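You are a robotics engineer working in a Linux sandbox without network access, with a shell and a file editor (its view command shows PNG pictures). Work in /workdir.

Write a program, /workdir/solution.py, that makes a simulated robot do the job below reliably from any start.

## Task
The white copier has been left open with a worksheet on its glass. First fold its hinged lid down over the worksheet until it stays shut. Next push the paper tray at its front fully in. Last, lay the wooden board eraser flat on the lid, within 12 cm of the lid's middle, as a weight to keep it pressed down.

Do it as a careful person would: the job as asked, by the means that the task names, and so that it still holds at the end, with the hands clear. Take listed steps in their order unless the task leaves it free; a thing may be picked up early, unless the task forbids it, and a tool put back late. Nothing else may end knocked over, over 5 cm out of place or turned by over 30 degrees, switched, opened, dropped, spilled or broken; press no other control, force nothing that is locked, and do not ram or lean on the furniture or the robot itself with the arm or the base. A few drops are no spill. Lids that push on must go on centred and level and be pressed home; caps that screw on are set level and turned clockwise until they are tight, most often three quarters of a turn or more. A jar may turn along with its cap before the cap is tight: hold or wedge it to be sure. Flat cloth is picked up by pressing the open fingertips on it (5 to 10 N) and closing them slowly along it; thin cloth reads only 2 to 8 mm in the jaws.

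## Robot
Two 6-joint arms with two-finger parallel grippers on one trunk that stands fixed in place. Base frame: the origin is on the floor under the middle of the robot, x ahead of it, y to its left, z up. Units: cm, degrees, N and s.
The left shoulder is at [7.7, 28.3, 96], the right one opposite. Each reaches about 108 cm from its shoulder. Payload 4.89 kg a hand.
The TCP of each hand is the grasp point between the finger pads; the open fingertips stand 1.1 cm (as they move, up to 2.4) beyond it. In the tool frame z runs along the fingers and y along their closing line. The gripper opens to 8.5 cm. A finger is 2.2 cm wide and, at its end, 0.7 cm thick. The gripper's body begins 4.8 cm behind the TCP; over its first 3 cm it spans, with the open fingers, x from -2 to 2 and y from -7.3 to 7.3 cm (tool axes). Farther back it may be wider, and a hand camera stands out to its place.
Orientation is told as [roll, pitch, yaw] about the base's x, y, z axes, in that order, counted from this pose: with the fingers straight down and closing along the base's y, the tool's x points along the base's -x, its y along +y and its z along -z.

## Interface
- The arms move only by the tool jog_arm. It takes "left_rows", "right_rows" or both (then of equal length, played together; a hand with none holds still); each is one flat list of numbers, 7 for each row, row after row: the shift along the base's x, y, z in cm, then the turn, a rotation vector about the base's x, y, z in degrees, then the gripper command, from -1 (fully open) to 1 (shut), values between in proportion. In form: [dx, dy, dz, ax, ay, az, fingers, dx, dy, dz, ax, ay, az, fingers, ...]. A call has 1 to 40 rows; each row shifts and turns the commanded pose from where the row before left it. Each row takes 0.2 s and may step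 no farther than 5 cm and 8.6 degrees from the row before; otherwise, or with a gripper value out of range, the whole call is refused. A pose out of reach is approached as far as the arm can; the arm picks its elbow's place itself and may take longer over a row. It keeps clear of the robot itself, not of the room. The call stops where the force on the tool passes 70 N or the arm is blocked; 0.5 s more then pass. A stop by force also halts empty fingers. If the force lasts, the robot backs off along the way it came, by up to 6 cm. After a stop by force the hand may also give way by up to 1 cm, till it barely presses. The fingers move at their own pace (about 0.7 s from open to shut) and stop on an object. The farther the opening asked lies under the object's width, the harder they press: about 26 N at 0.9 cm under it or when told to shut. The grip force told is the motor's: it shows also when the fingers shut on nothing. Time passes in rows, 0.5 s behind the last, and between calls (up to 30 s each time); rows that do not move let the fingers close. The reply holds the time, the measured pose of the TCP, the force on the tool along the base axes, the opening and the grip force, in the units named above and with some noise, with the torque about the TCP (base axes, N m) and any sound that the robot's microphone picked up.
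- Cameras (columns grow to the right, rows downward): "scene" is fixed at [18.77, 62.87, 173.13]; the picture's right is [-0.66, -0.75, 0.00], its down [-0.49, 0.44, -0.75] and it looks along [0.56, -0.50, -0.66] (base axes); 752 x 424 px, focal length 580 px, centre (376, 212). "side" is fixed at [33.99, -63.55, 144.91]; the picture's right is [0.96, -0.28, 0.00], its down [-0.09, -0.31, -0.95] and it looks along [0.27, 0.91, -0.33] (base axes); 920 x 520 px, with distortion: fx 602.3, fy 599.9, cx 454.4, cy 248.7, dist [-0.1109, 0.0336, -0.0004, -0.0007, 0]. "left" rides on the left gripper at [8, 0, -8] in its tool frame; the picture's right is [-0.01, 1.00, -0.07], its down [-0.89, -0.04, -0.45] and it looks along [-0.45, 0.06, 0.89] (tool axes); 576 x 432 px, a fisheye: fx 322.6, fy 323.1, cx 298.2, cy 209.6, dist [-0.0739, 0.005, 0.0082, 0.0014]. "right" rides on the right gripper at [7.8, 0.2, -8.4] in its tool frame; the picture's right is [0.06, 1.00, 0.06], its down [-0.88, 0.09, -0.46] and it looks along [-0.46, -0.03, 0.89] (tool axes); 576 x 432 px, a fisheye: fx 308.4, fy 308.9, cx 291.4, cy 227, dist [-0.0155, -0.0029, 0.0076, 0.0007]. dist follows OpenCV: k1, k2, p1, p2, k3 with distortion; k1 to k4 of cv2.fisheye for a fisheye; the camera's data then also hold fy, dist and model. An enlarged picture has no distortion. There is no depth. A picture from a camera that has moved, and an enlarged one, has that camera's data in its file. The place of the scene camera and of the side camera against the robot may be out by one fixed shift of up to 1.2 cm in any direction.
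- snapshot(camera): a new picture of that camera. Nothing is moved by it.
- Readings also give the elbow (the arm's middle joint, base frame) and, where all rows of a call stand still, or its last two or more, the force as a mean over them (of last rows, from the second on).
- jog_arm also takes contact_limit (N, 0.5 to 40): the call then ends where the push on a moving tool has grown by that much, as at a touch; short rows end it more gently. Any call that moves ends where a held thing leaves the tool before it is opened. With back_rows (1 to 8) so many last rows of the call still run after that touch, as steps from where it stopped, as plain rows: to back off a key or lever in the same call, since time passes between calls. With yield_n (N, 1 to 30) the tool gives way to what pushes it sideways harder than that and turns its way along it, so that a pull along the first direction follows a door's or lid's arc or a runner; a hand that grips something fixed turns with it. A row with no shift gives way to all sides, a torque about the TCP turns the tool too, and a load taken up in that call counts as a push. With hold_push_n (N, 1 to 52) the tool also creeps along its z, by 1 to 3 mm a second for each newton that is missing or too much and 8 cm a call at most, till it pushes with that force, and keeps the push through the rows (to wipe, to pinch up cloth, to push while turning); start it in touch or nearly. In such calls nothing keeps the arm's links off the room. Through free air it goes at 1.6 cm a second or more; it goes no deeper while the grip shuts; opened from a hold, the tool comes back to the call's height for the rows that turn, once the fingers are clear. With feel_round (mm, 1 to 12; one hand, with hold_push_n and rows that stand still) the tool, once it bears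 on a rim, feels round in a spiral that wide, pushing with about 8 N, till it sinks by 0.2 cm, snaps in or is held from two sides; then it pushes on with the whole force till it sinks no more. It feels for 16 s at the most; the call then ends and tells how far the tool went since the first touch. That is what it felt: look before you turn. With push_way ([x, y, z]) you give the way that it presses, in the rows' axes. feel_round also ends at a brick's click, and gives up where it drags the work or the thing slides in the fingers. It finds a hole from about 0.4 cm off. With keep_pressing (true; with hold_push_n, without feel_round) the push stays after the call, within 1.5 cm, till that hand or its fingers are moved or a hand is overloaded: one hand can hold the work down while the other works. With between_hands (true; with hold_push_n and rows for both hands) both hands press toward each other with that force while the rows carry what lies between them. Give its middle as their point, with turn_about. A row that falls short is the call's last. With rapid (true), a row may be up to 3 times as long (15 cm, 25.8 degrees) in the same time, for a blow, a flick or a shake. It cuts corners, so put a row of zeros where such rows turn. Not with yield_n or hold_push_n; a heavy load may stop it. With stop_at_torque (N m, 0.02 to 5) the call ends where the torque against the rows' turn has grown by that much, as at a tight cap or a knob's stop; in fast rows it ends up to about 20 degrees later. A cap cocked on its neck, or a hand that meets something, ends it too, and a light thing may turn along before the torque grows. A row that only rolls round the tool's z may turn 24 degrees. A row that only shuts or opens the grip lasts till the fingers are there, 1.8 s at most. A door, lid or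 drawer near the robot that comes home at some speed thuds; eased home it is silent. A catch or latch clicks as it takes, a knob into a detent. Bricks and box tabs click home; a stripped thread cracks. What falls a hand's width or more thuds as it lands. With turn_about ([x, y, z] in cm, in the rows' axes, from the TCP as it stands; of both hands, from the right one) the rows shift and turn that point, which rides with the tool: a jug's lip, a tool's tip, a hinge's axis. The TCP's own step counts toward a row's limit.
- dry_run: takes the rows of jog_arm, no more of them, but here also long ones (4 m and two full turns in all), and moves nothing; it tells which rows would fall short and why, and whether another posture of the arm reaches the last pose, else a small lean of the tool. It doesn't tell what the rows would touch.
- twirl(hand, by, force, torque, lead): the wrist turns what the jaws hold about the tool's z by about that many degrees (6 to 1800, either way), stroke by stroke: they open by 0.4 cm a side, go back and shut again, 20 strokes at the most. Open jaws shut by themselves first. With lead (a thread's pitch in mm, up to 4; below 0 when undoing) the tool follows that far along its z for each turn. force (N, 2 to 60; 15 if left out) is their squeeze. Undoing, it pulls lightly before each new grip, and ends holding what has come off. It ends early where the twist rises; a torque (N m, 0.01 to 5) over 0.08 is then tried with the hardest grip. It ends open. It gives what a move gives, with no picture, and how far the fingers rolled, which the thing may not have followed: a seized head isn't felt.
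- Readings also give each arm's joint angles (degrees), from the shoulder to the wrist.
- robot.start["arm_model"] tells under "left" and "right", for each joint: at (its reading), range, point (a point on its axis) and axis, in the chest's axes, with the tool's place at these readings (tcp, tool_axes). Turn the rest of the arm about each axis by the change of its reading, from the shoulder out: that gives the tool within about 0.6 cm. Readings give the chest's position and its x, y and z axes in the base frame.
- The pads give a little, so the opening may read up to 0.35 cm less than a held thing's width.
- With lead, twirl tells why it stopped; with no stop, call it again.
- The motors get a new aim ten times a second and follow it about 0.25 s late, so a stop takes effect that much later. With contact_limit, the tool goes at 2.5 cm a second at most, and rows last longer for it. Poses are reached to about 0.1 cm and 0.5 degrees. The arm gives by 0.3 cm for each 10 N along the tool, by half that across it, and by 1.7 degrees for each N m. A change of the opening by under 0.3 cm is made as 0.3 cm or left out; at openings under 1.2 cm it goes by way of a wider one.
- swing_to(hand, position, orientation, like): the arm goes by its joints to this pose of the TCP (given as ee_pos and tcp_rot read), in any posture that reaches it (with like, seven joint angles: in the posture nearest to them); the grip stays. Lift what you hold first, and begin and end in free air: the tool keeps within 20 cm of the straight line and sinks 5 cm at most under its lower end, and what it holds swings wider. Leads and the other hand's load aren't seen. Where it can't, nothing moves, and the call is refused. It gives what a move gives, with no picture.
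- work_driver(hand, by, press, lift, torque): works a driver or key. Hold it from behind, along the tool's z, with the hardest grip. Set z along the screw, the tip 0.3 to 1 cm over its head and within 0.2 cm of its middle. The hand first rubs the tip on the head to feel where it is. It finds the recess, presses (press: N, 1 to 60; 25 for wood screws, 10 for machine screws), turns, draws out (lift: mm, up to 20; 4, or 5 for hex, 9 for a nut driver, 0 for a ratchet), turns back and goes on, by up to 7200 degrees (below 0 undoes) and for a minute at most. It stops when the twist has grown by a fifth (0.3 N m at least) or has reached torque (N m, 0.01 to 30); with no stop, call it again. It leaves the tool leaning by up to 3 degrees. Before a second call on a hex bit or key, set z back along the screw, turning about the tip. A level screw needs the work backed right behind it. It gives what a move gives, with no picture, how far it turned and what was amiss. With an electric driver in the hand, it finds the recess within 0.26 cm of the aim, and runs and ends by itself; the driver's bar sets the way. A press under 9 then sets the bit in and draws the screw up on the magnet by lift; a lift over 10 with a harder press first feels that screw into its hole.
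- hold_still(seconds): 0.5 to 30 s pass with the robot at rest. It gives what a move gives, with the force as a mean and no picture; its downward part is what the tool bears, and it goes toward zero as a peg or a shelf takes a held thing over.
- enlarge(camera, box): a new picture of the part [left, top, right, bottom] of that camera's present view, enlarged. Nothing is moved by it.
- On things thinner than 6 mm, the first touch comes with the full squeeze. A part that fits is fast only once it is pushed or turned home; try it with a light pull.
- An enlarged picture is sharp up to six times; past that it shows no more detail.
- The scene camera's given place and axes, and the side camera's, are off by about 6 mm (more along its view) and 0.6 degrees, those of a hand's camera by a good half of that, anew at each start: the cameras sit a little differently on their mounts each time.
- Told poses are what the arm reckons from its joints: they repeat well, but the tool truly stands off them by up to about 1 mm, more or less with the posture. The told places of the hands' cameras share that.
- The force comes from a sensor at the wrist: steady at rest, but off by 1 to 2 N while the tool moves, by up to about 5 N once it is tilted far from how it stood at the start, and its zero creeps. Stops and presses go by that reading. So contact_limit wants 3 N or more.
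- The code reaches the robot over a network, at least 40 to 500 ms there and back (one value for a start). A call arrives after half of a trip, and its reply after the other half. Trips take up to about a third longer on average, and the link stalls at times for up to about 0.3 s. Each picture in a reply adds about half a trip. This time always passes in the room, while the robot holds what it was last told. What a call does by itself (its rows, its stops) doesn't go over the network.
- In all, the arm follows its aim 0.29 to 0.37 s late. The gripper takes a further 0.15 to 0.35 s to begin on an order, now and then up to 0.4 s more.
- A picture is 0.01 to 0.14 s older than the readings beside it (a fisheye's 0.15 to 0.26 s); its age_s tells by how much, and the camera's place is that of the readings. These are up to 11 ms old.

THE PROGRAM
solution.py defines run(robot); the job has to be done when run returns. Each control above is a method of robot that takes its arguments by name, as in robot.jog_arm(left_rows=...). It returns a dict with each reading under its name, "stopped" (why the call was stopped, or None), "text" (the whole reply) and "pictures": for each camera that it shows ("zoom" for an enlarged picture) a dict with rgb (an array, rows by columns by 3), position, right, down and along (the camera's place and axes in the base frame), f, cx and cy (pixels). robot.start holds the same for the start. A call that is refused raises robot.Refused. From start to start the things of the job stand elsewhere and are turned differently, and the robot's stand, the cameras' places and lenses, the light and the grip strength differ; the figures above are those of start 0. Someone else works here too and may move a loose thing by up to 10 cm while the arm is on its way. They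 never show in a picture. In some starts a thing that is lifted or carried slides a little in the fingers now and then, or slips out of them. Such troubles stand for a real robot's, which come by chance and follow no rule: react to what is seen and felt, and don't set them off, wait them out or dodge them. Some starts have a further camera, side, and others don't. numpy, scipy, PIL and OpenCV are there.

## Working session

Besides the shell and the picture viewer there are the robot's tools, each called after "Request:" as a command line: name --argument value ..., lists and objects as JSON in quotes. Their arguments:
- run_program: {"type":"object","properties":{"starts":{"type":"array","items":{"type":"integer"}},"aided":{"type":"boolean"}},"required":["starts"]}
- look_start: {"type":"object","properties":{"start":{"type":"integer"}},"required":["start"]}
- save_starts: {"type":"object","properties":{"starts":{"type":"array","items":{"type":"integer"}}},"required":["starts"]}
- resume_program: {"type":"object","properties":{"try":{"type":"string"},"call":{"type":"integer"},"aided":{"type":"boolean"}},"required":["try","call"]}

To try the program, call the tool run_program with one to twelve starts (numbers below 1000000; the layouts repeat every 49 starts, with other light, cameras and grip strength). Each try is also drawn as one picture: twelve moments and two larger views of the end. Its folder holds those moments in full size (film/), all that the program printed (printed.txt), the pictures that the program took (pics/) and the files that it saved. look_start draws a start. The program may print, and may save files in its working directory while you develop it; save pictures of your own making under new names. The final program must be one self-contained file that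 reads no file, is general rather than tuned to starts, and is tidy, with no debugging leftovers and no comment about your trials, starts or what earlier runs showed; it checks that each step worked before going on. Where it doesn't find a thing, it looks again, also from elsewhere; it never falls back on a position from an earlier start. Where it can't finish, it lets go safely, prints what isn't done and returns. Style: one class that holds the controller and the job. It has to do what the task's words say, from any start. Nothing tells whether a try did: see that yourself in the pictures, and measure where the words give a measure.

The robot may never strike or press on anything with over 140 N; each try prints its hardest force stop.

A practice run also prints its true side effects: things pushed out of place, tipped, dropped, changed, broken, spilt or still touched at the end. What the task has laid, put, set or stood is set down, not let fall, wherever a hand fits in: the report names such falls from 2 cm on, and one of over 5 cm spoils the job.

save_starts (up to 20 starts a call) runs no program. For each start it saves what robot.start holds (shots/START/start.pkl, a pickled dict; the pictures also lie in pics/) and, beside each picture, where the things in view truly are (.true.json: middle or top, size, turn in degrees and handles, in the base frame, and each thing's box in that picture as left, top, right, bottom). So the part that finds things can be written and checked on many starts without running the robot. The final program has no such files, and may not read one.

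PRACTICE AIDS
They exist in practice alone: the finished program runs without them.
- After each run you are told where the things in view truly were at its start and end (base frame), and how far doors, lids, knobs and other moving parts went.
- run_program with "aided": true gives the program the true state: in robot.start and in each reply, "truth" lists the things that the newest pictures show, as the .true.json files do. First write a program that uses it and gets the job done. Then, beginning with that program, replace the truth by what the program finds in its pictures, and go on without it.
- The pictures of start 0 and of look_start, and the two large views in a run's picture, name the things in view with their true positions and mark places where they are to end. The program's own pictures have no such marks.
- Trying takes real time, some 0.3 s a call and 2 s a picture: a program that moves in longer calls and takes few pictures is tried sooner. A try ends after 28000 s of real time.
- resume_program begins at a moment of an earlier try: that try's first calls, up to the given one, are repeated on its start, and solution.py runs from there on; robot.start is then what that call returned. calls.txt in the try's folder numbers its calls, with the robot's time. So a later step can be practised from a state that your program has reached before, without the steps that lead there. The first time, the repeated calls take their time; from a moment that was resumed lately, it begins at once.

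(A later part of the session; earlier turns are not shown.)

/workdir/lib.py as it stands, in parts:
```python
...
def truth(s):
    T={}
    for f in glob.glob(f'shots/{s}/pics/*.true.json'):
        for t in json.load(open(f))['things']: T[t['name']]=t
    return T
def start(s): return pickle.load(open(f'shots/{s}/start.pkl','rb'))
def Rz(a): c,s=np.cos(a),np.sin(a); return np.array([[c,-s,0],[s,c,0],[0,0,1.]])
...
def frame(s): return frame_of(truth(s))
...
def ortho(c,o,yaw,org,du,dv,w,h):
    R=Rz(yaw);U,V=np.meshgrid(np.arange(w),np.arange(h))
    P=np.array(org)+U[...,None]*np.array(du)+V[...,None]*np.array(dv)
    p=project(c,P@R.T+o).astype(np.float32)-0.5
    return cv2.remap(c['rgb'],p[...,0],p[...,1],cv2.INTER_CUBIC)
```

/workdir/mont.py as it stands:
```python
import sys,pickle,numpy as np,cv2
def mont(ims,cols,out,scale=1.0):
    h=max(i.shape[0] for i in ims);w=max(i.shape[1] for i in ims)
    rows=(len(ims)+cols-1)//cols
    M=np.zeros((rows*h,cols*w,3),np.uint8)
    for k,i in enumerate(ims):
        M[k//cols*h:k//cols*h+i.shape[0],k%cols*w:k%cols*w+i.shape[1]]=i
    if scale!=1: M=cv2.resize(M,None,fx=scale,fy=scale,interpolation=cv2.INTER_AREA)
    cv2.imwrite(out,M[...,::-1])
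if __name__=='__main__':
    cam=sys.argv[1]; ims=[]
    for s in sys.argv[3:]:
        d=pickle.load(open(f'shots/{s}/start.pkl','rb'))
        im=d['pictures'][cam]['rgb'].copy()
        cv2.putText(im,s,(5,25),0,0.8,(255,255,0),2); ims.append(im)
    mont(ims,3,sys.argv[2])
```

View /workdir/v/a.png

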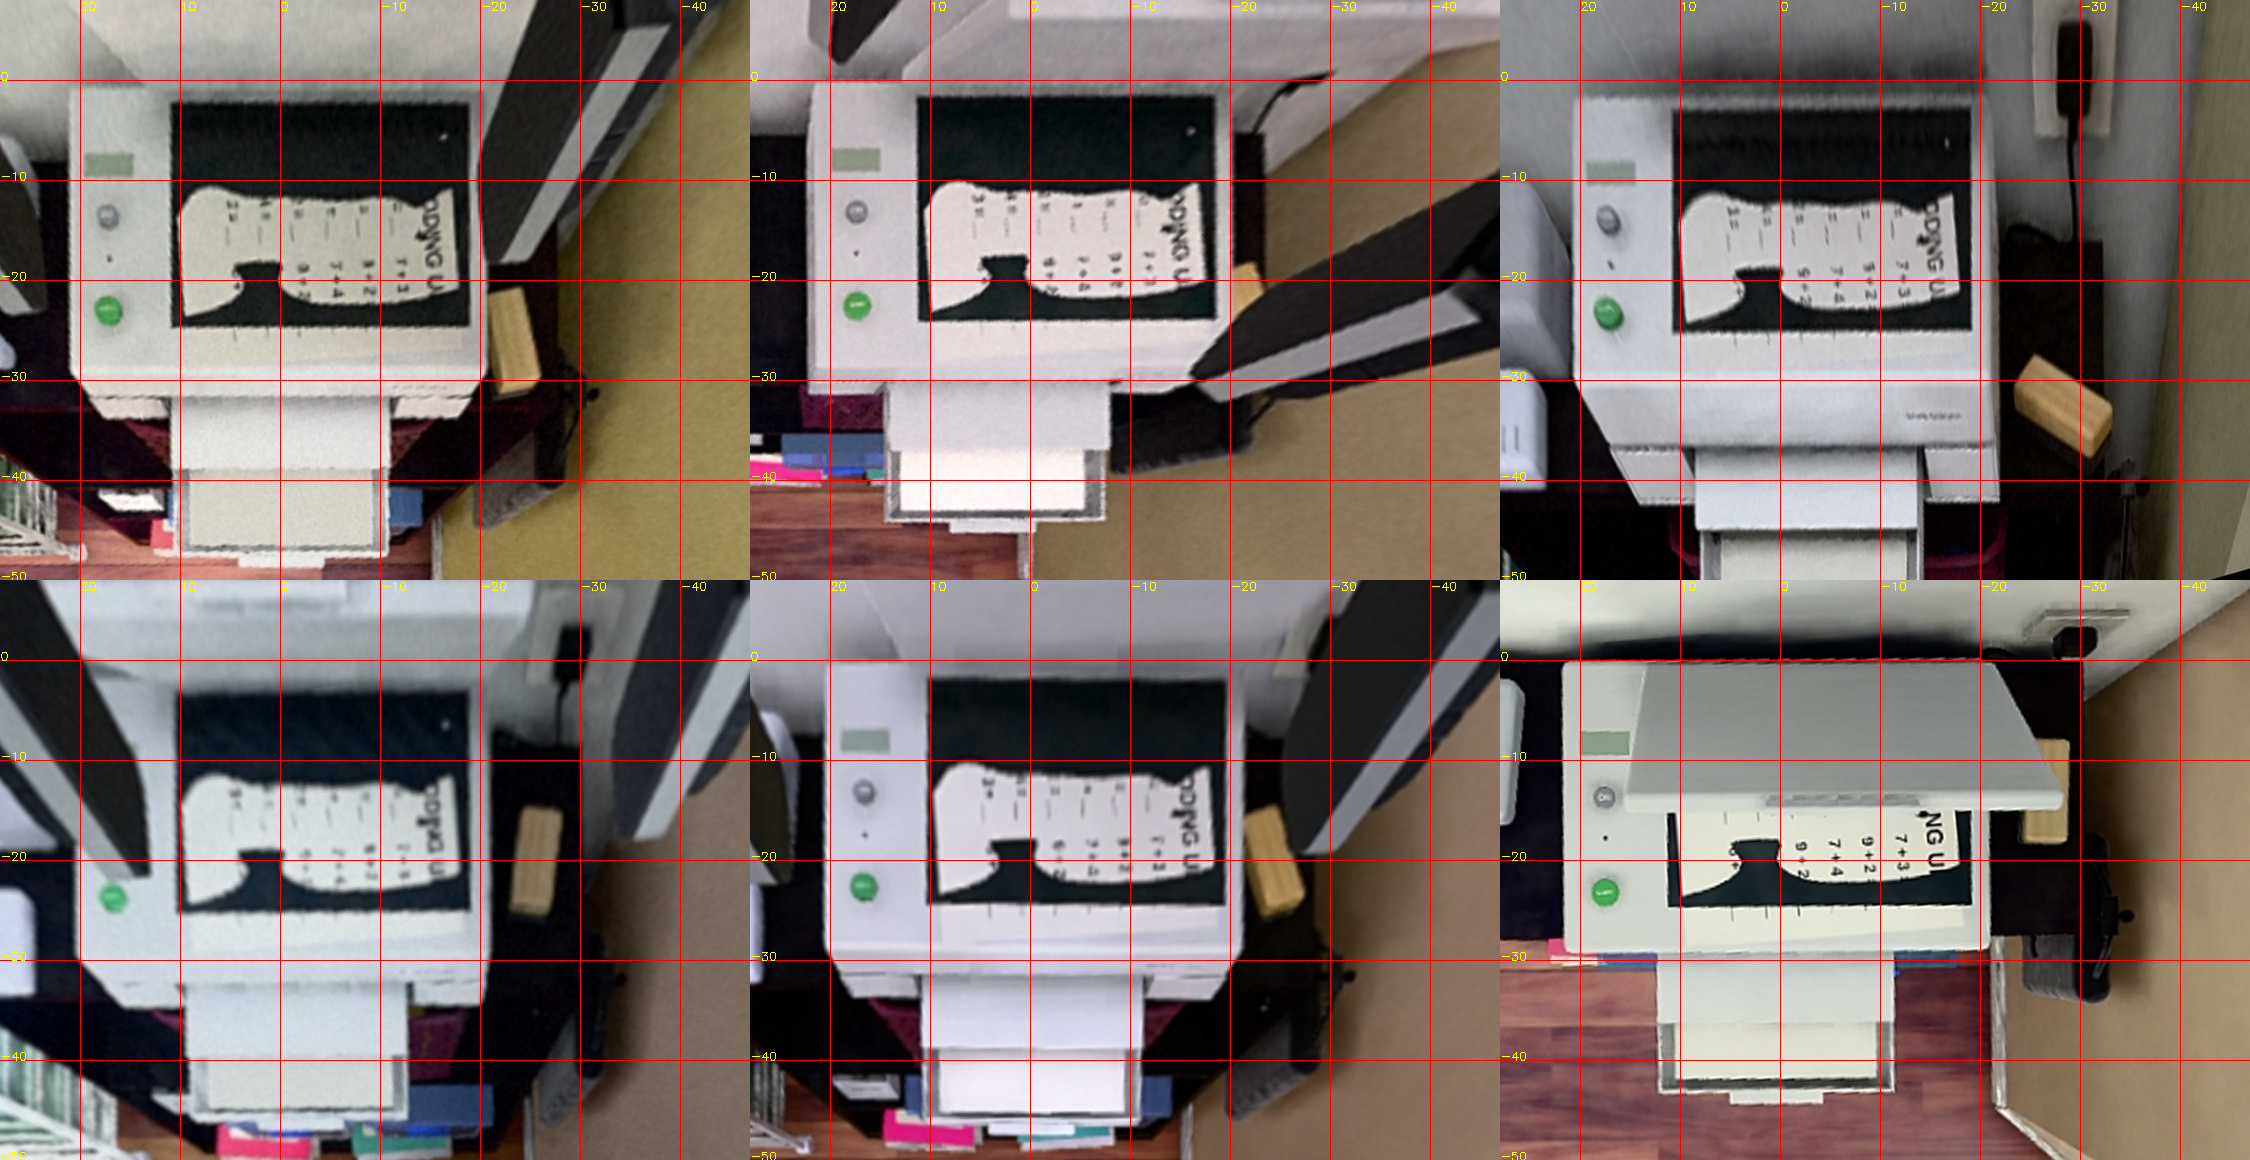

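```bash
cd /workdir && cat > base.py <<'E'
import numpy as np, pickle
from scipy.spatial.transform import Rotation as Rot
R0=np.diag([-1.,1,-1])
def rot(ax,d): return Rot.from_euler(ax,d,degrees=True).as_matrix()
class B:
    def __init__(s,robot):
        s.r=robot;s.last=robot.start;s.grip={'left':-1,'right':-1};s.pics=[]
        T={t['name']:t for t in (robot.start['truth']['things'] if isinstance(robot.start['truth'],dict) else robot.start['truth'])}
        s.T=T
        s.o=np.array(T['copier lid']['pivot']);d=s.o-T['copier paper tray']['handles'][0]
        s.C=rot('z',np.degrees(np.arctan2(d[1],d[0])))
    def pose(s,h):
        return np.array(s.last[h+'_ee_pos']),rot('xyz',s.last[h+'_tcp_rot'])@R0
    def loc(s,h): return (s.pose(h)[0]-s.o)@s.C
    def path(s,h,wps,step=4,ang=8,**kw):
        p,R=s.pose(h);rows=[]
        for q,Q in wps:
            q=s.o+s.C@np.array(q,float);Q=s.C@Q@R0
            w=Rot.from_matrix(Q@R.T).as_rotvec(degrees=True)
            n=int(max(1,np.ceil(np.linalg.norm(q-p)/step),np.ceil(np.linalg.norm(w)/ang)))
            rows+=[[*((q-p)/n),*(w/n),s.grip[h]]]*n
            p,R=q,Q
        for i in range(0,len(rows),40):
            s.last=s.r.jog_arm(**{h+'_rows':[float(x) for r in rows[i:i+40] for x in r]},**kw)
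            s.say(h)
            if s.last['stopped']: break
        return s.last['stopped']
    def say(s,h):
        l=s.last
        print('t',l['t'],h,np.round(s.loc(h),2),'F',np.round(np.array(l[h+'_ft_force'])@s.C,1),'op',l[h+'_opening'],'q',l[h+'_joint angles'],l['stopped'],[ (k,l[k]) for k in l if 'sound' in k])
    def snap(s,cam):
        r=s.r.snapshot(camera=cam);s.pics.append((cam,r['pictures'][cam]));return r
    def zoom(s,cam,box):
        r=s.r.enlarge(camera=cam,box=box);s.pics.append((cam+'z',r['pictures']['zoom']));return r
    def save(s): pickle.dump((s.o,s.C,s.pics),open('pics.pkl','wb'))
E
cat base.py > solution.py; cat >> solution.py <<'E'
def run(robot):
    b=B(robot)
    r=b.zoom('side',[340,280,700,520]);print(r['text'],{k:v for k,v in r['pictures']['zoom'].items() if k!='rgb'},r['pictures']['zoom']['rgb'].shape, list(r))
    b.zoom('side',[400,200,640,360])
    b.zoom('side',[300,0,560,170])
    b.path('right',[([-42,-4,28],rot('y',10))])
    print(b.last['text'],list(b.last),list(b.last.get('pictures',{})))
    r=b.snap('right');print(r['text'],list(r))
    b.path('right',[([-58,-15,40],rot('y',0))])
    b.path('left',[([-45,30,25],rot('z',-90)@rot('y',-30))])
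    b.snap('left')
    b.path('left',[([-42,26,-3],rot('z',-90)@rot('y',-55))])
    b.snap('left')
    b.zoom('left',[130,80,470,340])
    b.save()
E
```

```text
(no output)
```

Request:
run_program --starts '[1]' --aided true

```text
start 1: the program ran to its end; ended at 15 s after 11 calls; force stops 0; side effects: none; picture: runs/003_start1/film.png
truly, at the start (base frame, cm): copier lid middle [82.4, -30.0, 102.6], turned to 52.5 degrees (shut 0.0, open 80.0); copier paper tray middle [62.3, -27.9, 80.5], slid to 10.0 (shut 0.0, open 22.0); board eraser middle [74.0, -55.8, 81.2], turned 62.0 degrees
truly, at the end (base frame, cm): copier lid middle [82.4, -30.0, 102.6], turned to 52.5 degrees (shut 0.0, open 80.0); copier paper tray middle [62.3, -27.9, 80.5], slid to 10.0 (shut 0.0, open 22.0); board eraser middle [74.0, -55.8, 81.2], turned 62.0 degrees; copier copy key middle [67.2, -10.1, 89.7], slid to -0.0 (shut 0.0, open 0.3); pocket paint case middle [66.1, 9.2, 80.9], turned -84.0 degrees; stack of copier paper middle [62.9, -27.8, 80.8], turned -84.0 degrees; copier power key middle [76.6, -9.1, 89.7], slid to -0.0 (shut 0.0, open 0.3); pencil box middle [80.7, 9.3, 82.4], turned -84.0 degrees; copier middle [74.0, -26.6, 84.4], turned -84.0 degrees; sums worksheet middle [75.6, -30.5, 89.4], its own corners [[83.8, -14.9, 89.3], [62.5, -18.7, 89.3], [67.4, -46.1, 89.3], [88.7, -42.3, 89.4]], 100% lying open; framed tulip picture middle [71.7, -68.8, 133.2], turned -174.0 degrees
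truly, parts that move: copier lid turns from 0 (shut) to 80 (open) degrees: 52.5 at the start, 52.5 to 52.5 on the way, 52.5 at the end; copier paper tray slides from 0 (shut) to 220 (open) mm: 100 at the start, 100 to 100 on the way, 100 at the end; copier copy key slides from 0 (shut) to 3 (open) mm: -0 at the start, -0 to -0 on the way, -0 at the end; copier power key slides from 0 (shut) to 3 (open) mm: -0 at the start, -0 to -0 on the way, -0 at the end
2.08 times; it has an f, cx and cy of its own {'position': array([-20.41, -63.1 , 145.85]), 'right': array([ 0.4156, -0.9095,  0.    ]), 'down': array([-0.3016, -0.1378, -0.9434]), 'along': array([ 0.8581,  0.3921, -0.3316]), 'f': 1233.0, 'cx': 321.8, 'cy': -58.2, 'age_s': 0.099} (518, 920, 3) ['stopped', 'text', '2.08 times; it has an f, cx and cy of its own', 'truth', 'pictures']
t 4.1 right [-41.97  -3.92  27.95] F [-0.6  0.1  0.7] op 8.53 q [-4.8, -1.6, 0.0, 81.7, 70.3, 92.1, -10.7] None []
t: 4.1
left_ee_pos: [38.63, -3.72, 130.25]
left_tcp_rot: [0.1, 0.0, 0.0]
left_ft_force: [-0.2, -0.3, 0.2]
left_moment: [0.03, -0.02, 0.01]
left_opening: 8.53
left_grasp_force: 0.0
left_joint angles: [40.7, 12.6, 0.0, 51.8, 64.3, 90.0, 40.7]
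left_elbow: [12.61, 35.39, 137.5]
right_ee_pos: [50.07, -33.1, 119.65]
right_tcp_rot: [-0.2, 10.1, 6.1]
right_ft_force: [-0.6, 0.0, 0.7]
right_moment: [-0.01, -0.12, 0.03]
right_opening: 8.53
right_grasp_force: 0.1
right_joint angles: [-4.8, -1.6, 0.0, 81.7, 70.3, 92.1, -10.7]
right_elbow: [4.9, -41.21, 138.49]
right joints allow a turn about the tool's z of: [180.0, -160.0]
chest position: [0.02, -0.0, 96.02]
chest axes: [[1.0, 0.0001, 0.0], [-0.0001, 1.0, 0.0], [0.0, 0.0, 1.0]] ['stopped', 'text', 't', 'left_ee_pos', 'left_tcp_rot', 'left_ft_force', 'left_moment', 'left_opening', 'left_grasp_force', 'left_joint angles', 'left_elbow', 'right_ee_pos', 'right_tcp_rot', 'right_ft_force', 'right_moment', 'right_opening', 'right_grasp_force', 'right_joint angles', 'right_elbow', "right joints allow a turn about the tool's z of", 'chest position', 'chest axes', 'truth', 'pictures'] []
taken ['stopped', 'text', 'taken', 'truth', 'pictures']
t 6.9 right [-57.98 -15.04  39.99] F [ 0.1 -0.   0.1] op 8.53 q [-34.7, -23.3, 0.0, 81.1, 57.7, 89.6, -40.8] None []
t 10.4 left [-44.99  30.05  25.03] F [0.1 0.2 0.2] op 8.53 q [22.6, -5.3, 0.0, 100.2, 110.5, 64.1, -57.6] None []
t 13.8 left [-42.04  26.02  -3.01] F [-0.1  0.7  0. ] op 8.53 q [16.7, 27.7, 0.0, 128.1, 184.2, 40.8, -54.6] None []
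```

```bash
cd /workdir && ls -R runs/003_start1; cat runs/003_start1/calls.txt | cut -c1-200; python3 -c "
from lib import *
o,C,p=pickle.load(open('runs/003_start1/pics.pkl','rb'))
mont([c['rgb'] for n,c in p[:3]]+[p[6][1]['rgb']],2,'v/a.png')
mont([c['rgb'] for n,c in p[3:6]],3,'v/b.png')
print({k:v for k,v in p[6][1].items() if k!='rgb'},p[6][1]['rgb'].shape)
print({k:v for k,v in p[5][1].items() if k!='rgb'})
"
```

```text
runs/003_start1:
calls.txt
film
film.png
pics
pics.pkl
printed.txt
solution.py

runs/003_start1/film:
00_0s.png
01_0s.png
02_7s.png
03_7s.png
04_7s.png
05_7s.png
06_14s.png
07_14s.png
08_14s.png
09_14s.png
10_15s.png
11_15s.png

runs/003_start1/pics:
000_left.json
000_left.png
000_right.json
000_right.png
000_scene.json
000_scene.png
000_side.json
000_side.png
001_zoom.json
001_zoom.png
002_zoom.json
002_zoom.png
003_zoom.json
003_zoom.png
005_right.json
005_right.png
009_left.json
009_left.png
012_left.json
012_left.png
013_zoom.json
013_zoom.png
1 0.2 s enlarge
2 0.8 s enlarge
3 1.4 s enlarge
4 4.1 s jog_arm
5 4.4 s snapshot
6 6.9 s jog_arm
7 10.4 s jog_arm
8 10.8 s snapshot
9 13.8 s jog_arm
10 14.2 s snapshot
11 14.8 s enlarge
{'position': array([46.31,  7.79, 86.5 ]), 'right': array([0.9908, 0.125 , 0.0528]), 'down': array([-0.0205, -0.2468,  0.9689]), 'along': array([ 0.1342, -0.9609, -0.2419]), 'f': 449.0, 'cx': 288.1, 'cy': 304.1, 'age_s': 0.228} (576, 576, 3)
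{'position': array([46.32,  7.79, 86.51]), 'right': array([0.9907, 0.125 , 0.0534]), 'down': array([-0.0211, -0.2466,  0.9689]), 'along': array([ 0.1343, -0.961 , -0.2417]), 'f': 322.5, 'cx': 300.1, 'cy': 218.4, 'fy': 323.0, 'dist': array([-0.0339, -0.0063,  0.0097,  0.0005]), 'model': 'fisheye', 'age_s': 0.238}
```

View /workdir/v/a.png

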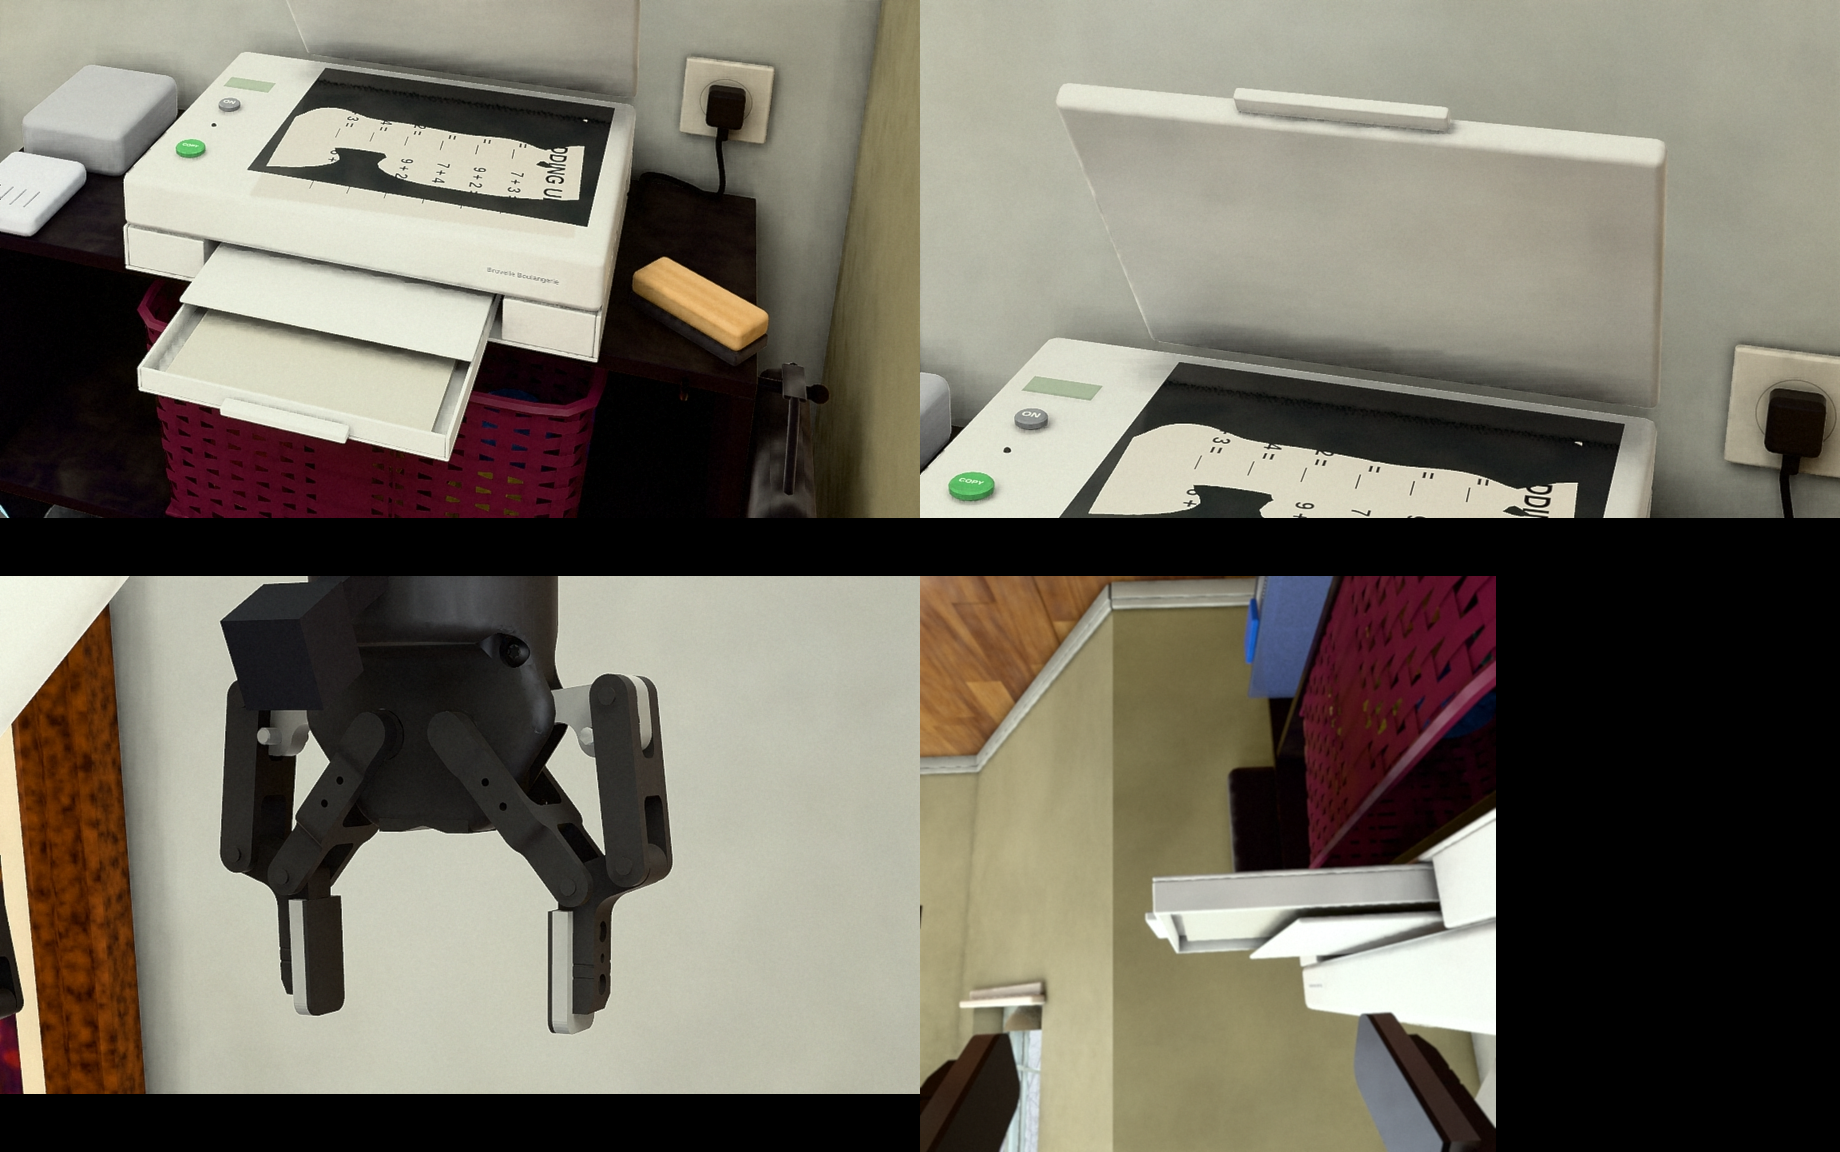

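View /workdir/v/b.png

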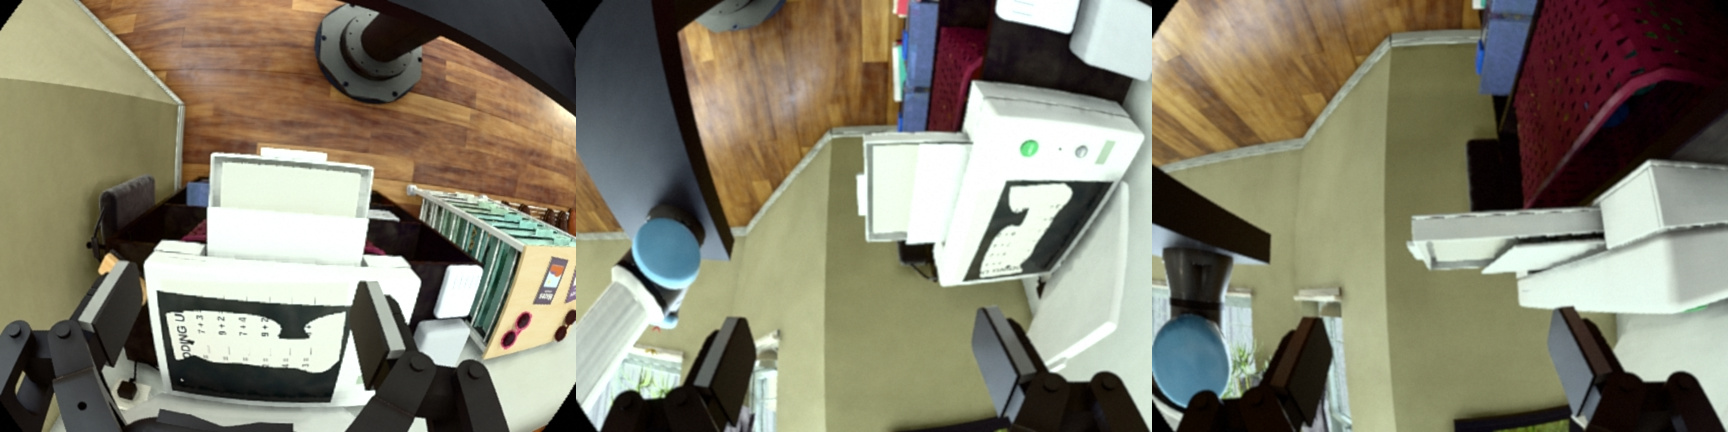

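```bash
cd /workdir && cat >> lib.py <<'E'
def ray(c,uv):
    uv=np.asarray(uv,float)
    a=(uv[...,0]-c['cx'])/c['f'];b=(uv[...,1]-c['cy'])/c.get('fy',c['f']);m=c.get('model')
    if m=='fisheye':
        td=np.hypot(a,b)+1e-12;t=td.copy();k=c['dist']
        for _ in range(20): t=td/(1+k[0]*t**2+k[1]*t**4+k[2]*t**6+k[3]*t**8)
        d=np.stack([a/td*np.sin(t),b/td*np.sin(t),np.cos(t)],-1)
    else:
        if m=='radial':
            k1,k2,p1,p2,k3=c['dist'];x,y=a,b
            for _ in range(20):
                r2=x*x+y*y;g=1+k1*r2+k2*r2**2+k3*r2**3
                x,y=(a-2*p1*x*y-p2*(r2+2*x*x))/g,(b-p1*(r2+2*y*y)-2*p2*x*y)/g
            a,b=x,y
        d=np.stack([a,b,np.ones_like(a)],-1);d/=np.linalg.norm(d,axis=-1,keepdims=True)
    return d@np.array([c['right'],c['down'],c['along']])
def local(c,o,C):
    c=dict(c);c['position']=(c['position']-o)@C
    for k in('right','down','along'): c[k]=c[k]@C
    return c
def tri(obs):
    A=np.zeros((3,3));b=np.zeros(3)
    for c,uv in obs:
        d=ray(c,np.array(uv)+.5);M=np.eye(3)-np.outer(d,d);A+=M;b+=M@c['position']
    return np.linalg.solve(A,b)
def hit(c,uv,ax,v):
    d=ray(c,np.array(uv)+.5);return c['position']+d*(v-c['position'][ax])/d[ax]
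np.set_printoptions(precision=2,suppress=True,linewidth=200)
E
cat > g3.py <<'E'
from lib import *
o,C,p=pickle.load(open('runs/003_start1/pics.pkl','rb'))
c=[local(x,o,C) for n,x in p]
for n,q in dict(key=[67.2,-10.1,89.7],power=[76.6,-9.1,89.7],copier=[74,-26.6,84.4],pic=[71.7,-68.8,133.2],paint=[66.1,9.2,80.9],box=[80.7,9.3,82.4]).items(): print(n,(np.array(q)-o)@C)
for s in (4,5,7,22):
    O,y=frame(s);t=truth(s)['framed tulip picture'];print((t['centre']-O)@Rz(y),t['size'])
print('glass',[hit(c[4],u,2,-2.45) for u in [(429,180),(393,277),(536,181),(462,272),(453,148)]])
print('glass',[hit(c[0],u,2,-2.45) for u in [(248,169),(587,226),(325,68),(615,105),(190,150)]])
print('trayFL',tri([(c[3],(373,167)),(c[4],(289,137)),(c[6],(234,335))]),hit(c[6],(234,302),1,12.5))
print('trayFR',tri([(c[3],(210,153)),(c[4],(292,240)),(c[6],(257,376))]))
print('outFL',tri([(c[3],(366,219)),(c[4],(339,143)),(c[6],(378,343))]))
print('outFR',tri([(c[3],(209,208)),(c[4],(337,243)),(c[6],(330,381))]))
print('handle',tri([(c[3],(326,151)),(c[6],(226,345))]),hit(c[6],(226,337),1,5),hit(c[3],(260,148),2,-10.1))
print('shelf',hit(c[0],(756,198),2,-12.2),hit(c[0],(757,372),2,-12.2),hit(c[0],(598,360),2,-12.2),hit(c[0],(126,268),2,-12.2))
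print('socket',hit(c[0],(686,57),0,2),hit(c[0],(766,145),0,2))
for u in [(184,104),(70,2),(180,200)]: print('floor',hit(c[3],u,2,-91.7))
for u in [(240,34),(146,138),(0,157)]: print('floor',hit(c[5],u,2,-91.7))
ims=[]
for s,cam,z in [(5,'side',-12.2),(4,'right',-92),(6,'side',-12.2)]:
    O,y=frame(s);cc=dict(start(s)['pictures'][cam]);cc['rgb']=(255*(cc['rgb']/255.)**.5).astype(np.uint8)
    k=5 if z<-50 else 12
    im=ortho(cc,O,y,[10,0,z],[0,-1/k,0],[-1/k,0,0],600,700).copy()
    for X in range(-130,20,10):
        cv2.line(im,(0,(10-X)*k),(750,(10-X)*k),(255,0,0),1);cv2.putText(im,str(X),(0,(10-X)*k),0,0.4,(255,255,0))
    for Y in range(-130,10,10):
        cv2.line(im,((-Y)*k,0),((-Y)*k,700),(255,0,0),1);cv2.putText(im,str(Y),((-Y)*k,10),0,0.4,(255,255,0))
    ims.append(im)
mont(ims,3,'v/a.png')
E
python3 g3.py
```

```text
key [-22.53  17.16  -2.  ]
power [-13.07  17.16  -2.  ]
copier [-17.49   0.03  -7.3 ]
pic [-24.2  -41.69  41.5 ]
paint [-21.6   36.46 -10.8 ]
box [-7.07 35.03 -9.3 ]
[-24.26 -41.72  41.5 ] [34.5, 2.4, 28.5]
[-24.28 -41.7   41.5 ] [34.5, 2.4, 28.5]
[-24.26 -41.65  41.5 ] [34.5, 2.4, 28.5]
[-24.29 -41.7   41.5 ] [34.5, 2.4, 28.5]
glass [array([-23.87,  11.12,  -2.45]), array([-22.37, -17.41,  -2.45]), array([-1.21, 11.19, -2.45]), array([ -4.22, -18.78,  -2.45]), array([-21.99,  17.16,  -2.45])]
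glass [array([-23.73,  11.33,  -2.45]), array([-23.48, -19.02,  -2.45]), array([-1.21, 11.45, -2.45]), array([ -0.18, -18.91,  -2.45]), array([-22.19,  17.77,  -2.45])]
trayFL [-43.76  12.59 -10.02] [-43.61  12.5  -11.58]
trayFR [-43.65 -13.04  -9.91]
outFL [-35.9   12.22  -9.07]
outFR [-35.15 -12.7   -8.74]
handle [-45.36   4.5  -10.46] [-44.92   5.   -10.94] [-45.3   -5.59 -10.1 ]
shelf [  3.05 -33.43 -12.2 ] [-25.19 -33.58 -12.2 ] [-27.78 -21.13 -12.2 ] [-28.41  21.8  -12.2 ]
socket [  2.   -25.19   2.8 ] [  2.   -33.64  -5.54]
floor [-57.15 -42.85 -91.7 ]
floor [-117.74 -117.2   -91.7 ]
floor [-15.57 -42.68 -91.7 ]
floor [-55.96 -41.77 -91.7 ]
floor [-119.69 -109.36  -91.7 ]
floor [-241.99  -95.71  -91.7 ]
```

View /workdir/v/a.png

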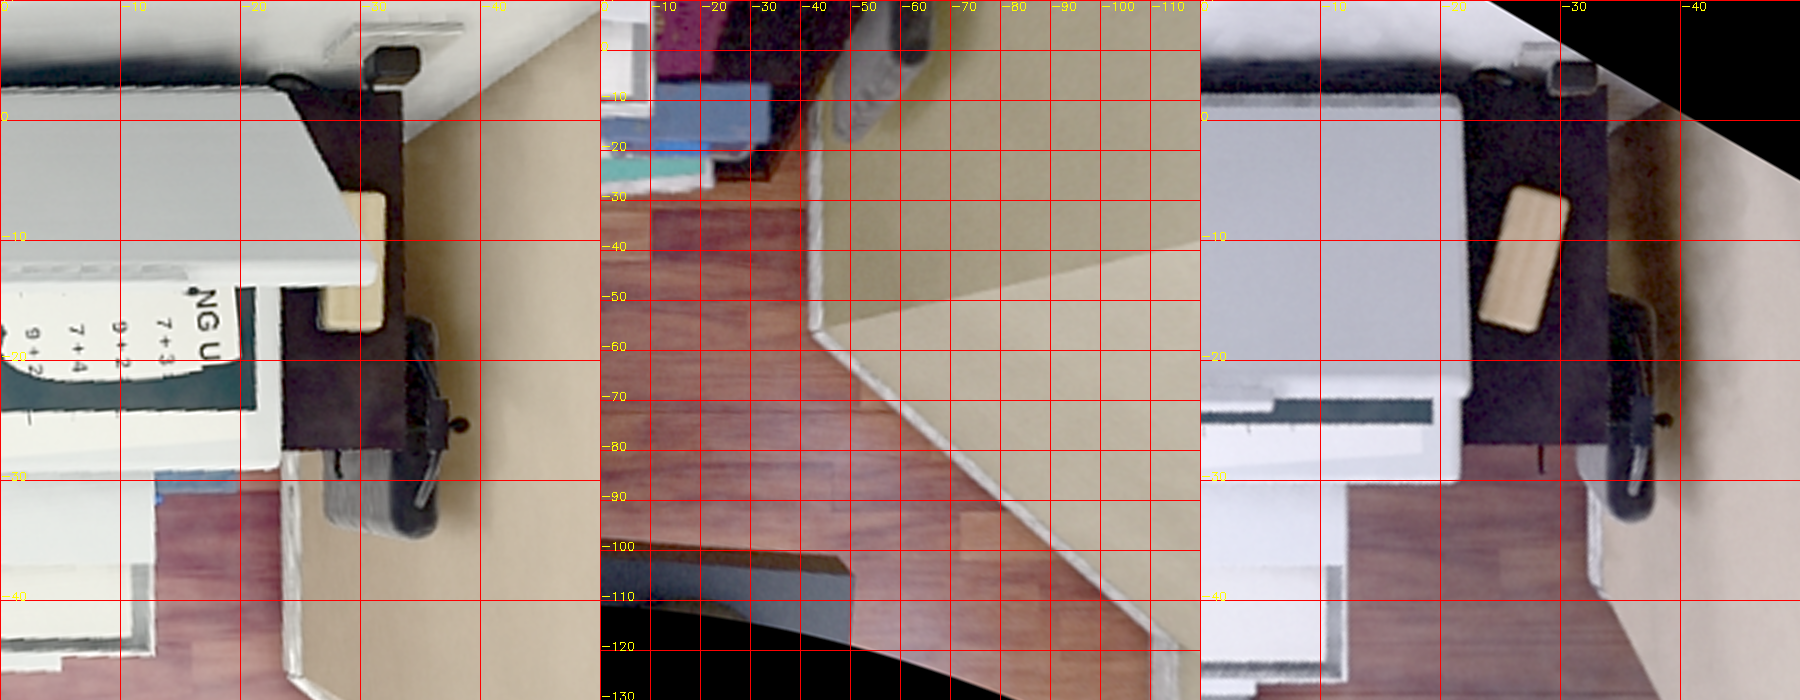

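```bash
cd /workdir && cat >> base.py <<'E'
    def tr(s):
        t=s.last['truth'];t=t['things'] if isinstance(t,dict) else t
        print('     ',[(x['name'][7:],x['now']) for x in t if 'now' in x and 'key' not in x['name']],[l for l in s.last['text'].split('\n') if not l.startswith(('left','right','chest','t:'))])
E
cat base.py > solution.py; cat >> solution.py <<'E'
def run(robot):
    b=B(robot);h='right'
    b.grip[h]=1
    Q=rot('y',-50);T=Q@R0
    def at(a,r=26.5):
        a=np.radians(a);return np.array([-r*np.cos(a),-4,r*np.sin(a)])-T@[1.1,0,2.4]
    b.path(h,[(at(64)+[-4,0,8],Q),(at(64),Q)])
    for a in range(56,3,-4):
        b.path(h,[(at(a),Q)],step=1);b.tr()
        if a in(44,20): b.zoom('side',[340,150,700,420])
    for a in (3,2,1,.5,0,-.5,-1,-1.5):
        b.path(h,[(at(a),Q)],step=.5,contact_limit=15);b.tr()
    b.zoom('side',[340,200,700,470])
    b.path(h,[(at(0)+[0,0,6],Q)]);b.tr()
    b.last=robot.hold_still(seconds=3);b.tr()
    Q=rot('z',0)@rot('y',-65);T=Q@R0
    b.path(h,[([-50,-25,25],rot('y',-10))])
    h='left';b.grip[h]=1
    tip=lambda x,z=-11.1:np.array([x,8,z])-T@[-1.1,0,2.4]
    b.path(h,[(tip(-48,10),Q),(tip(-47),Q)]);b.tr()
    b.path(h,[(tip(-40),Q)],step=.5,contact_limit=4);b.tr()
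    for x in (-38,-36,-35,-34.5,-34,-33.5,-33,-32.5):
        b.path(h,[(tip(x),Q)],step=.5,contact_limit=25);b.tr()
    b.zoom('side',[300,300,600,520]);b.snap('scene');b.snap('left')
    b.path(h,[(tip(-42),Q)]);b.tr()
    b.save()
E
```

```text
(no output)
```

Request:
run_program --starts '[1,5]' --aided true

```text
start 1: the program ran to its end; ended at 69 s after 44 calls; force stops 0; side effects: none; picture: runs/004_start1/film.png
truly, at the start (base frame, cm): copier lid middle [82.4, -30.0, 102.6], turned to 52.5 degrees (shut 0.0, open 80.0); copier paper tray middle [62.3, -27.9, 80.5], slid to 10.0 (shut 0.0, open 22.0); board eraser middle [74.0, -55.8, 81.2], turned 62.0 degrees
truly, at the end (base frame, cm): copier lid middle [77.6, -30.5, 90.8], turned to -0.0 degrees (shut 0.0, open 80.0); copier paper tray middle [62.3, -27.9, 80.5], slid to 10.0 (shut 0.0, open 22.0); board eraser middle [74.0, -55.8, 81.2], turned 62.0 degrees; stack of copier paper middle [62.9, -27.8, 80.8], turned -84.0 degrees; copier copy key middle [67.2, -10.1, 89.7], slid to -0.0 (shut 0.0, open 0.3); sums worksheet middle [75.6, -30.5, 89.4], its own corners [[83.8, -14.9, 89.3], [62.5, -18.7, 89.3], [67.4, -46.1, 89.3], [88.7, -42.3, 89.4]], 100% lying open; framed tulip picture middle [71.7, -68.8, 133.2], turned -174.0 degrees; copier power key middle [76.6, -9.1, 89.7], slid to -0.0 (shut 0.0, open 0.3); copier middle [74.0, -26.6, 84.4], turned -84.0 degrees; pocket paint case middle [66.1, 9.2, 80.9], turned -84.0 degrees
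truly, parts that move: copier lid turns from 0 (shut) to 80 (open) degrees: 52.5 at the start, 0 to 52.5 on the way, -0 at the end; copier paper tray slides from 0 (shut) to 220 (open) mm: 100 at the start, 100 to 100 on the way, 100 at the end; copier power key slides from 0 (shut) to 3 (open) mm: -0 at the start, -0 to -0 on the way, -0 at the end; copier copy key slides from 0 (shut) to 3 (open) mm: -0 at the start, -0 to -0 on the way, -0 at the end
.3] op 0.0 q [-7.3, 18.4, 0.0, 133.4, 201.7, 79.8, -8.4] None []
      [('lid', -0.0), ('paper tray', 10.0)] []
t 37.2 right [-27.64  -4.     2.37] F [ 0.7  1.2 33. ] op 0.0 q [-7.3, 18.5, 0.0, 133.4, 201.6, 80.0, -8.5] None []
      [('lid', -0.0), ('paper tray', 10.0)] []
t 39.3 right [-27.6   -4.06   6.73] F [-1.5 -0.6 -0.1] op 0.0 q [-7.2, 10.6, 0.0, 130.7, 188.7, 80.2, -8.8] None []
      [('lid', -0.0), ('paper tray', 10.0)] []
      [('lid', -0.0), ('paper tray', 10.0)] []
t 46.0 right [-50.02 -24.88  25.08] F [-0.4 -0.1  0.3] op 0.0 q [-42.7, -20.6, 0.0, 105.2, 91.2, 82.5, -48.5] None []
t 48.9 left [-50.56  10.17  13.3 ] F [-2.1  0.   1.7] op 0.0 q [66.0, 29.6, 0.0, 90.0, 145.7, 143.1, 58.2] None []
      [('lid', -0.0), ('paper tray', 10.0)] []
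t 54.4 left [-47.32   9.29   3.64] F [-2.3  0.3  2.2] op 0.0 q [64.2, 40.6, 0.0, 91.4, 163.4, 144.9, 53.0] None []
t 55.6 left [-47.33   9.29   3.64] F [-2.5  0.1  2.4] op 0.0 q [64.2, 40.6, 0.0, 91.4, 163.4, 144.9, 53.0] None []
      [('lid', -0.0), ('paper tray', 10.0)] []
t 56.9 left [-47.33   9.29   3.64] F [-2.3  0.1  2.4] op 0.0 q [64.2, 40.6, 0.0, 91.4, 163.4, 144.9, 53.0] None []
      [('lid', -0.0), ('paper tray', 10.0)] []
t 58.2 left [-47.33   9.29   3.64] F [-2.2  0.1  2. ] op 0.0 q [64.2, 40.6, 0.0, 91.4, 163.4, 144.9, 53.0] None []
      [('lid', -0.0), ('paper tray', 10.0)] []
t 59.5 left [-47.33   9.29   3.64] F [-2.2  0.1  2.1] op 0.0 q [64.2, 40.6, 0.0, 91.4, 163.4, 144.9, 53.0] None []
      [('lid', -0.0), ('paper tray', 10.0)] []
t 60.8 left [-47.33   9.29   3.64] F [-2.4  0.2  2.2] op 0.0 q [64.2, 40.6, 0.0, 91.4, 163.4, 144.9, 53.0] None []
      [('lid', -0.0), ('paper tray', 10.0)] []
t 62.1 left [-47.33   9.28   3.64] F [-2.2  0.2  2.2] op 0.0 q [64.2, 40.6, 0.0, 91.4, 163.4, 144.9, 53.0] None []
      [('lid', -0.0), ('paper tray', 10.0)] []
t 63.4 left [-47.33   9.29   3.64] F [-2.6  0.4  2.2] op 0.0 q [64.2, 40.6, 0.0, 91.4, 163.4, 144.9, 53.0] None []
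      [('lid', -0.0), ('paper tray', 10.0)] []
t 64.6 left [-47.33   9.29   3.64] F [-2.2 -0.1  2.1] op 0.0 q [64.2, 40.6, 0.0, 91.4, 163.4, 144.9, 53.0] None []
      [('lid', -0.0), ('paper tray', 10.0)] []
t 65.9 left [-47.33   9.29   3.64] F [-2.4 -0.   2.2] op 0.0 q [64.2, 40.6, 0.0, 91.4, 163.4, 144.9, 53.0] None []
      [('lid', -0.0), ('paper tray', 10.0)] []
t 68.9 left [-47.33   9.29   3.64] F [-2.1  0.   2. ] op 0.0 q [64.2, 40.6, 0.0, 91.4, 163.4, 144.9, 53.0] None []
      [('lid', -0.0), ('paper tray', 10.0)] []

start 5: the program ran to its end; ended at 56 s after 43 calls; force stops 0; side effects: none; picture: runs/004_start5/film.png
truly, at the start (base frame, cm): copier lid middle [92.7, -18.6, 103.2], turned to 55.7 degrees (shut 0.0, open 80.0); copier paper tray middle [72.5, -15.7, 80.6], slid to 9.51 (shut 0.0, open 22.0); board eraser middle [91.6, -43.6, 81.3], turned 2.0 degrees; framed tulip picture middle [79.7, -57.0, 133.3], turned -176.0 degrees
truly, at the end (base frame, cm): copier lid middle [88.1, -19.4, 90.9], turned to -0.0 degrees (shut 0.0, open 80.0); copier paper tray middle [83.0, -15.3, 80.6], slid to 0.0 (shut 0.0, open 22.0); board eraser middle [91.6, -43.6, 81.3], turned 2.0 degrees; copier copy key middle [79.2, 1.8, 89.8], slid to -0.0 (shut 0.0, open 0.3); stack of copier paper middle [83.6, -15.3, 80.9], turned -88.0 degrees; sums worksheet middle [86.2, -19.2, 89.4], its own corners [[95.4, -4.1, 89.4], [73.9, -6.5, 89.4], [76.9, -34.2, 89.4], [98.4, -31.9, 89.4]], 100% lying open; copier middle [84.8, -15.2, 84.5], turned -88.0 degrees; framed tulip picture middle [79.7, -57.0, 133.3], turned -176.0 degrees; copier power key middle [88.7, 2.1, 89.8], slid to -0.0 (shut 0.0, open 0.3); pocket paint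 case middle [77.4, 21.2, 81.0], turned -86.0 degrees; yarn cake middle [81.5, -2.1, 52.4]; yarn cake middle [82.3, -14.5, 52.4]; yarn basket middle [88.0, -14.2, 60.6], turned -86.0 degrees; yarn cake middle [83.1, -27.0, 52.4]
truly, parts that move: copier lid turns from 0 (shut) to 80 (open) degrees: 55.7 at the start, -0 to 55.7 on the way, -0 at the end; copier paper tray slides from 0 (shut) to 220 (open) mm: 95.1 at the start, -0 to 95.1 on the way, 0 at the end; copier power key slides from 0 (shut) to 3 (open) mm: -0 at the start, -0 to -0 on the way, -0 at the end; copier copy key slides from 0 (shut) to 3 (open) mm: -0 at the start, -0 to -0 on the way, -0 at the end
 191.7, 93.5, 2.9] stopped in row 2 (right hand): the force on the tool changed by as much as was asked; the commanded pose now lies on the row's line, as far along as the tool got []
      [('lid', -0.0), ('paper tray', 9.51)] ["stopped in row 2 (right hand): the force on the tool changed by as much as was asked; the commanded pose now lies on the row's line, as far along as the tool got"]
t 29.9 right [-27.64  -4.12   8.2 ] F [1.2 2.3 0.3] op 0.0 q [8.7, 23.5, 0.0, 109.4, 181.9, 94.0, 3.3] None []
      [('lid', -0.0), ('paper tray', 9.51)] []
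      [('lid', -0.0), ('paper tray', 9.51)] []
t 36.0 right [-50.04 -24.97  25.07] F [-0.3  0.2  0.1] op 0.0 q [-18.8, -11.5, 0.0, 99.4, 96.9, 86.0, -22.3] None []
t 40.1 left [-49.65   7.98 -11.14] F [ 0.4 -3.6  2.6] op 0.0 q [52.6, 56.0, 0.0, 102.9, 209.0, 138.8, 32.0] None []
      [('lid', -0.0), ('paper tray', 9.51)] []
t 43.8 left [-42.71   7.94 -11.1 ] F [-2.3 -4.1  2.7] op 0.0 q [47.0, 58.2, 0.0, 96.7, 208.5, 134.6, 27.7] None []
      [('lid', -0.0), ('paper tray', 6.1)] []
t 45.6 left [-40.72   7.96 -11.08] F [-2.4 -4.1  3. ] op 0.0 q [45.6, 58.9, 0.0, 94.7, 207.8, 133.4, 26.2] None []
      [('lid', -0.0), ('paper tray', 4.09)] []
t 47.3 left [-38.62   7.95 -11.08] F [-2.1 -5.3  2.6] op 0.0 q [44.1, 59.7, 0.0, 92.5, 207.3, 132.2, 24.9] None []
      [('lid', -0.0), ('paper tray', 2.01)] []
t 48.5 left [-37.58   8.02 -11.08] F [-0.9 -3.5  2.7] op 0.0 q [43.4, 60.3, 0.0, 91.4, 207.5, 131.8, 24.5] None []
      [('lid', -0.0), ('paper tray', 0.99)] []
t 49.4 left [-37.14   8.06 -11.07] F [-2.  -5.3  4.8] op 0.0 q [42.9, 60.2, 0.0, 91.3, 207.4, 130.9, 24.2] None []
      [('lid', -0.0), ('paper tray', 0.56)] []
t 50.6 left [-36.63   8.03 -11.08] F [-2.5 -1.1  4.1] op 0.0 q [42.8, 60.5, 0.0, 90.2, 206.4, 131.5, 24.2] None []
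      [('lid', -0.0), ('paper tray', 0.03)] []
t 51.5 left [-36.59   8.04 -11.08] F [-14.7   0.9   4.5] op 0.0 q [42.6, 60.6, 0.0, 90.3, 206.8, 131.1, 23.8] None []
      [('lid', -0.0), ('paper tray', -0.0)] []
t 52.6 left [-35.31   8.08 -11.05] F [-6.7  1.1  5.1] op 0.0 q [41.8, 61.1, 0.0, 88.8, 206.4, 130.6, 23.2] None []
      [('lid', -0.0), ('paper tray', -0.0)] []
t 53.5 left [-35.31   8.08 -11.04] F [-9.8  3.4  4.8] op 0.0 q [41.8, 60.9, 0.0, 89.0, 206.0, 130.3, 23.3] None []
      [('lid', -0.0), ('paper tray', -0.0)] []
t 55.6 left [-44.28   7.81 -11.22] F [ 0.6 -3.1  3.1] op 0.0 q [48.2, 57.7, 0.0, 98.2, 208.8, 135.0, 28.4] None []
      [('lid', -0.0), ('paper tray', 0.0)] []
```

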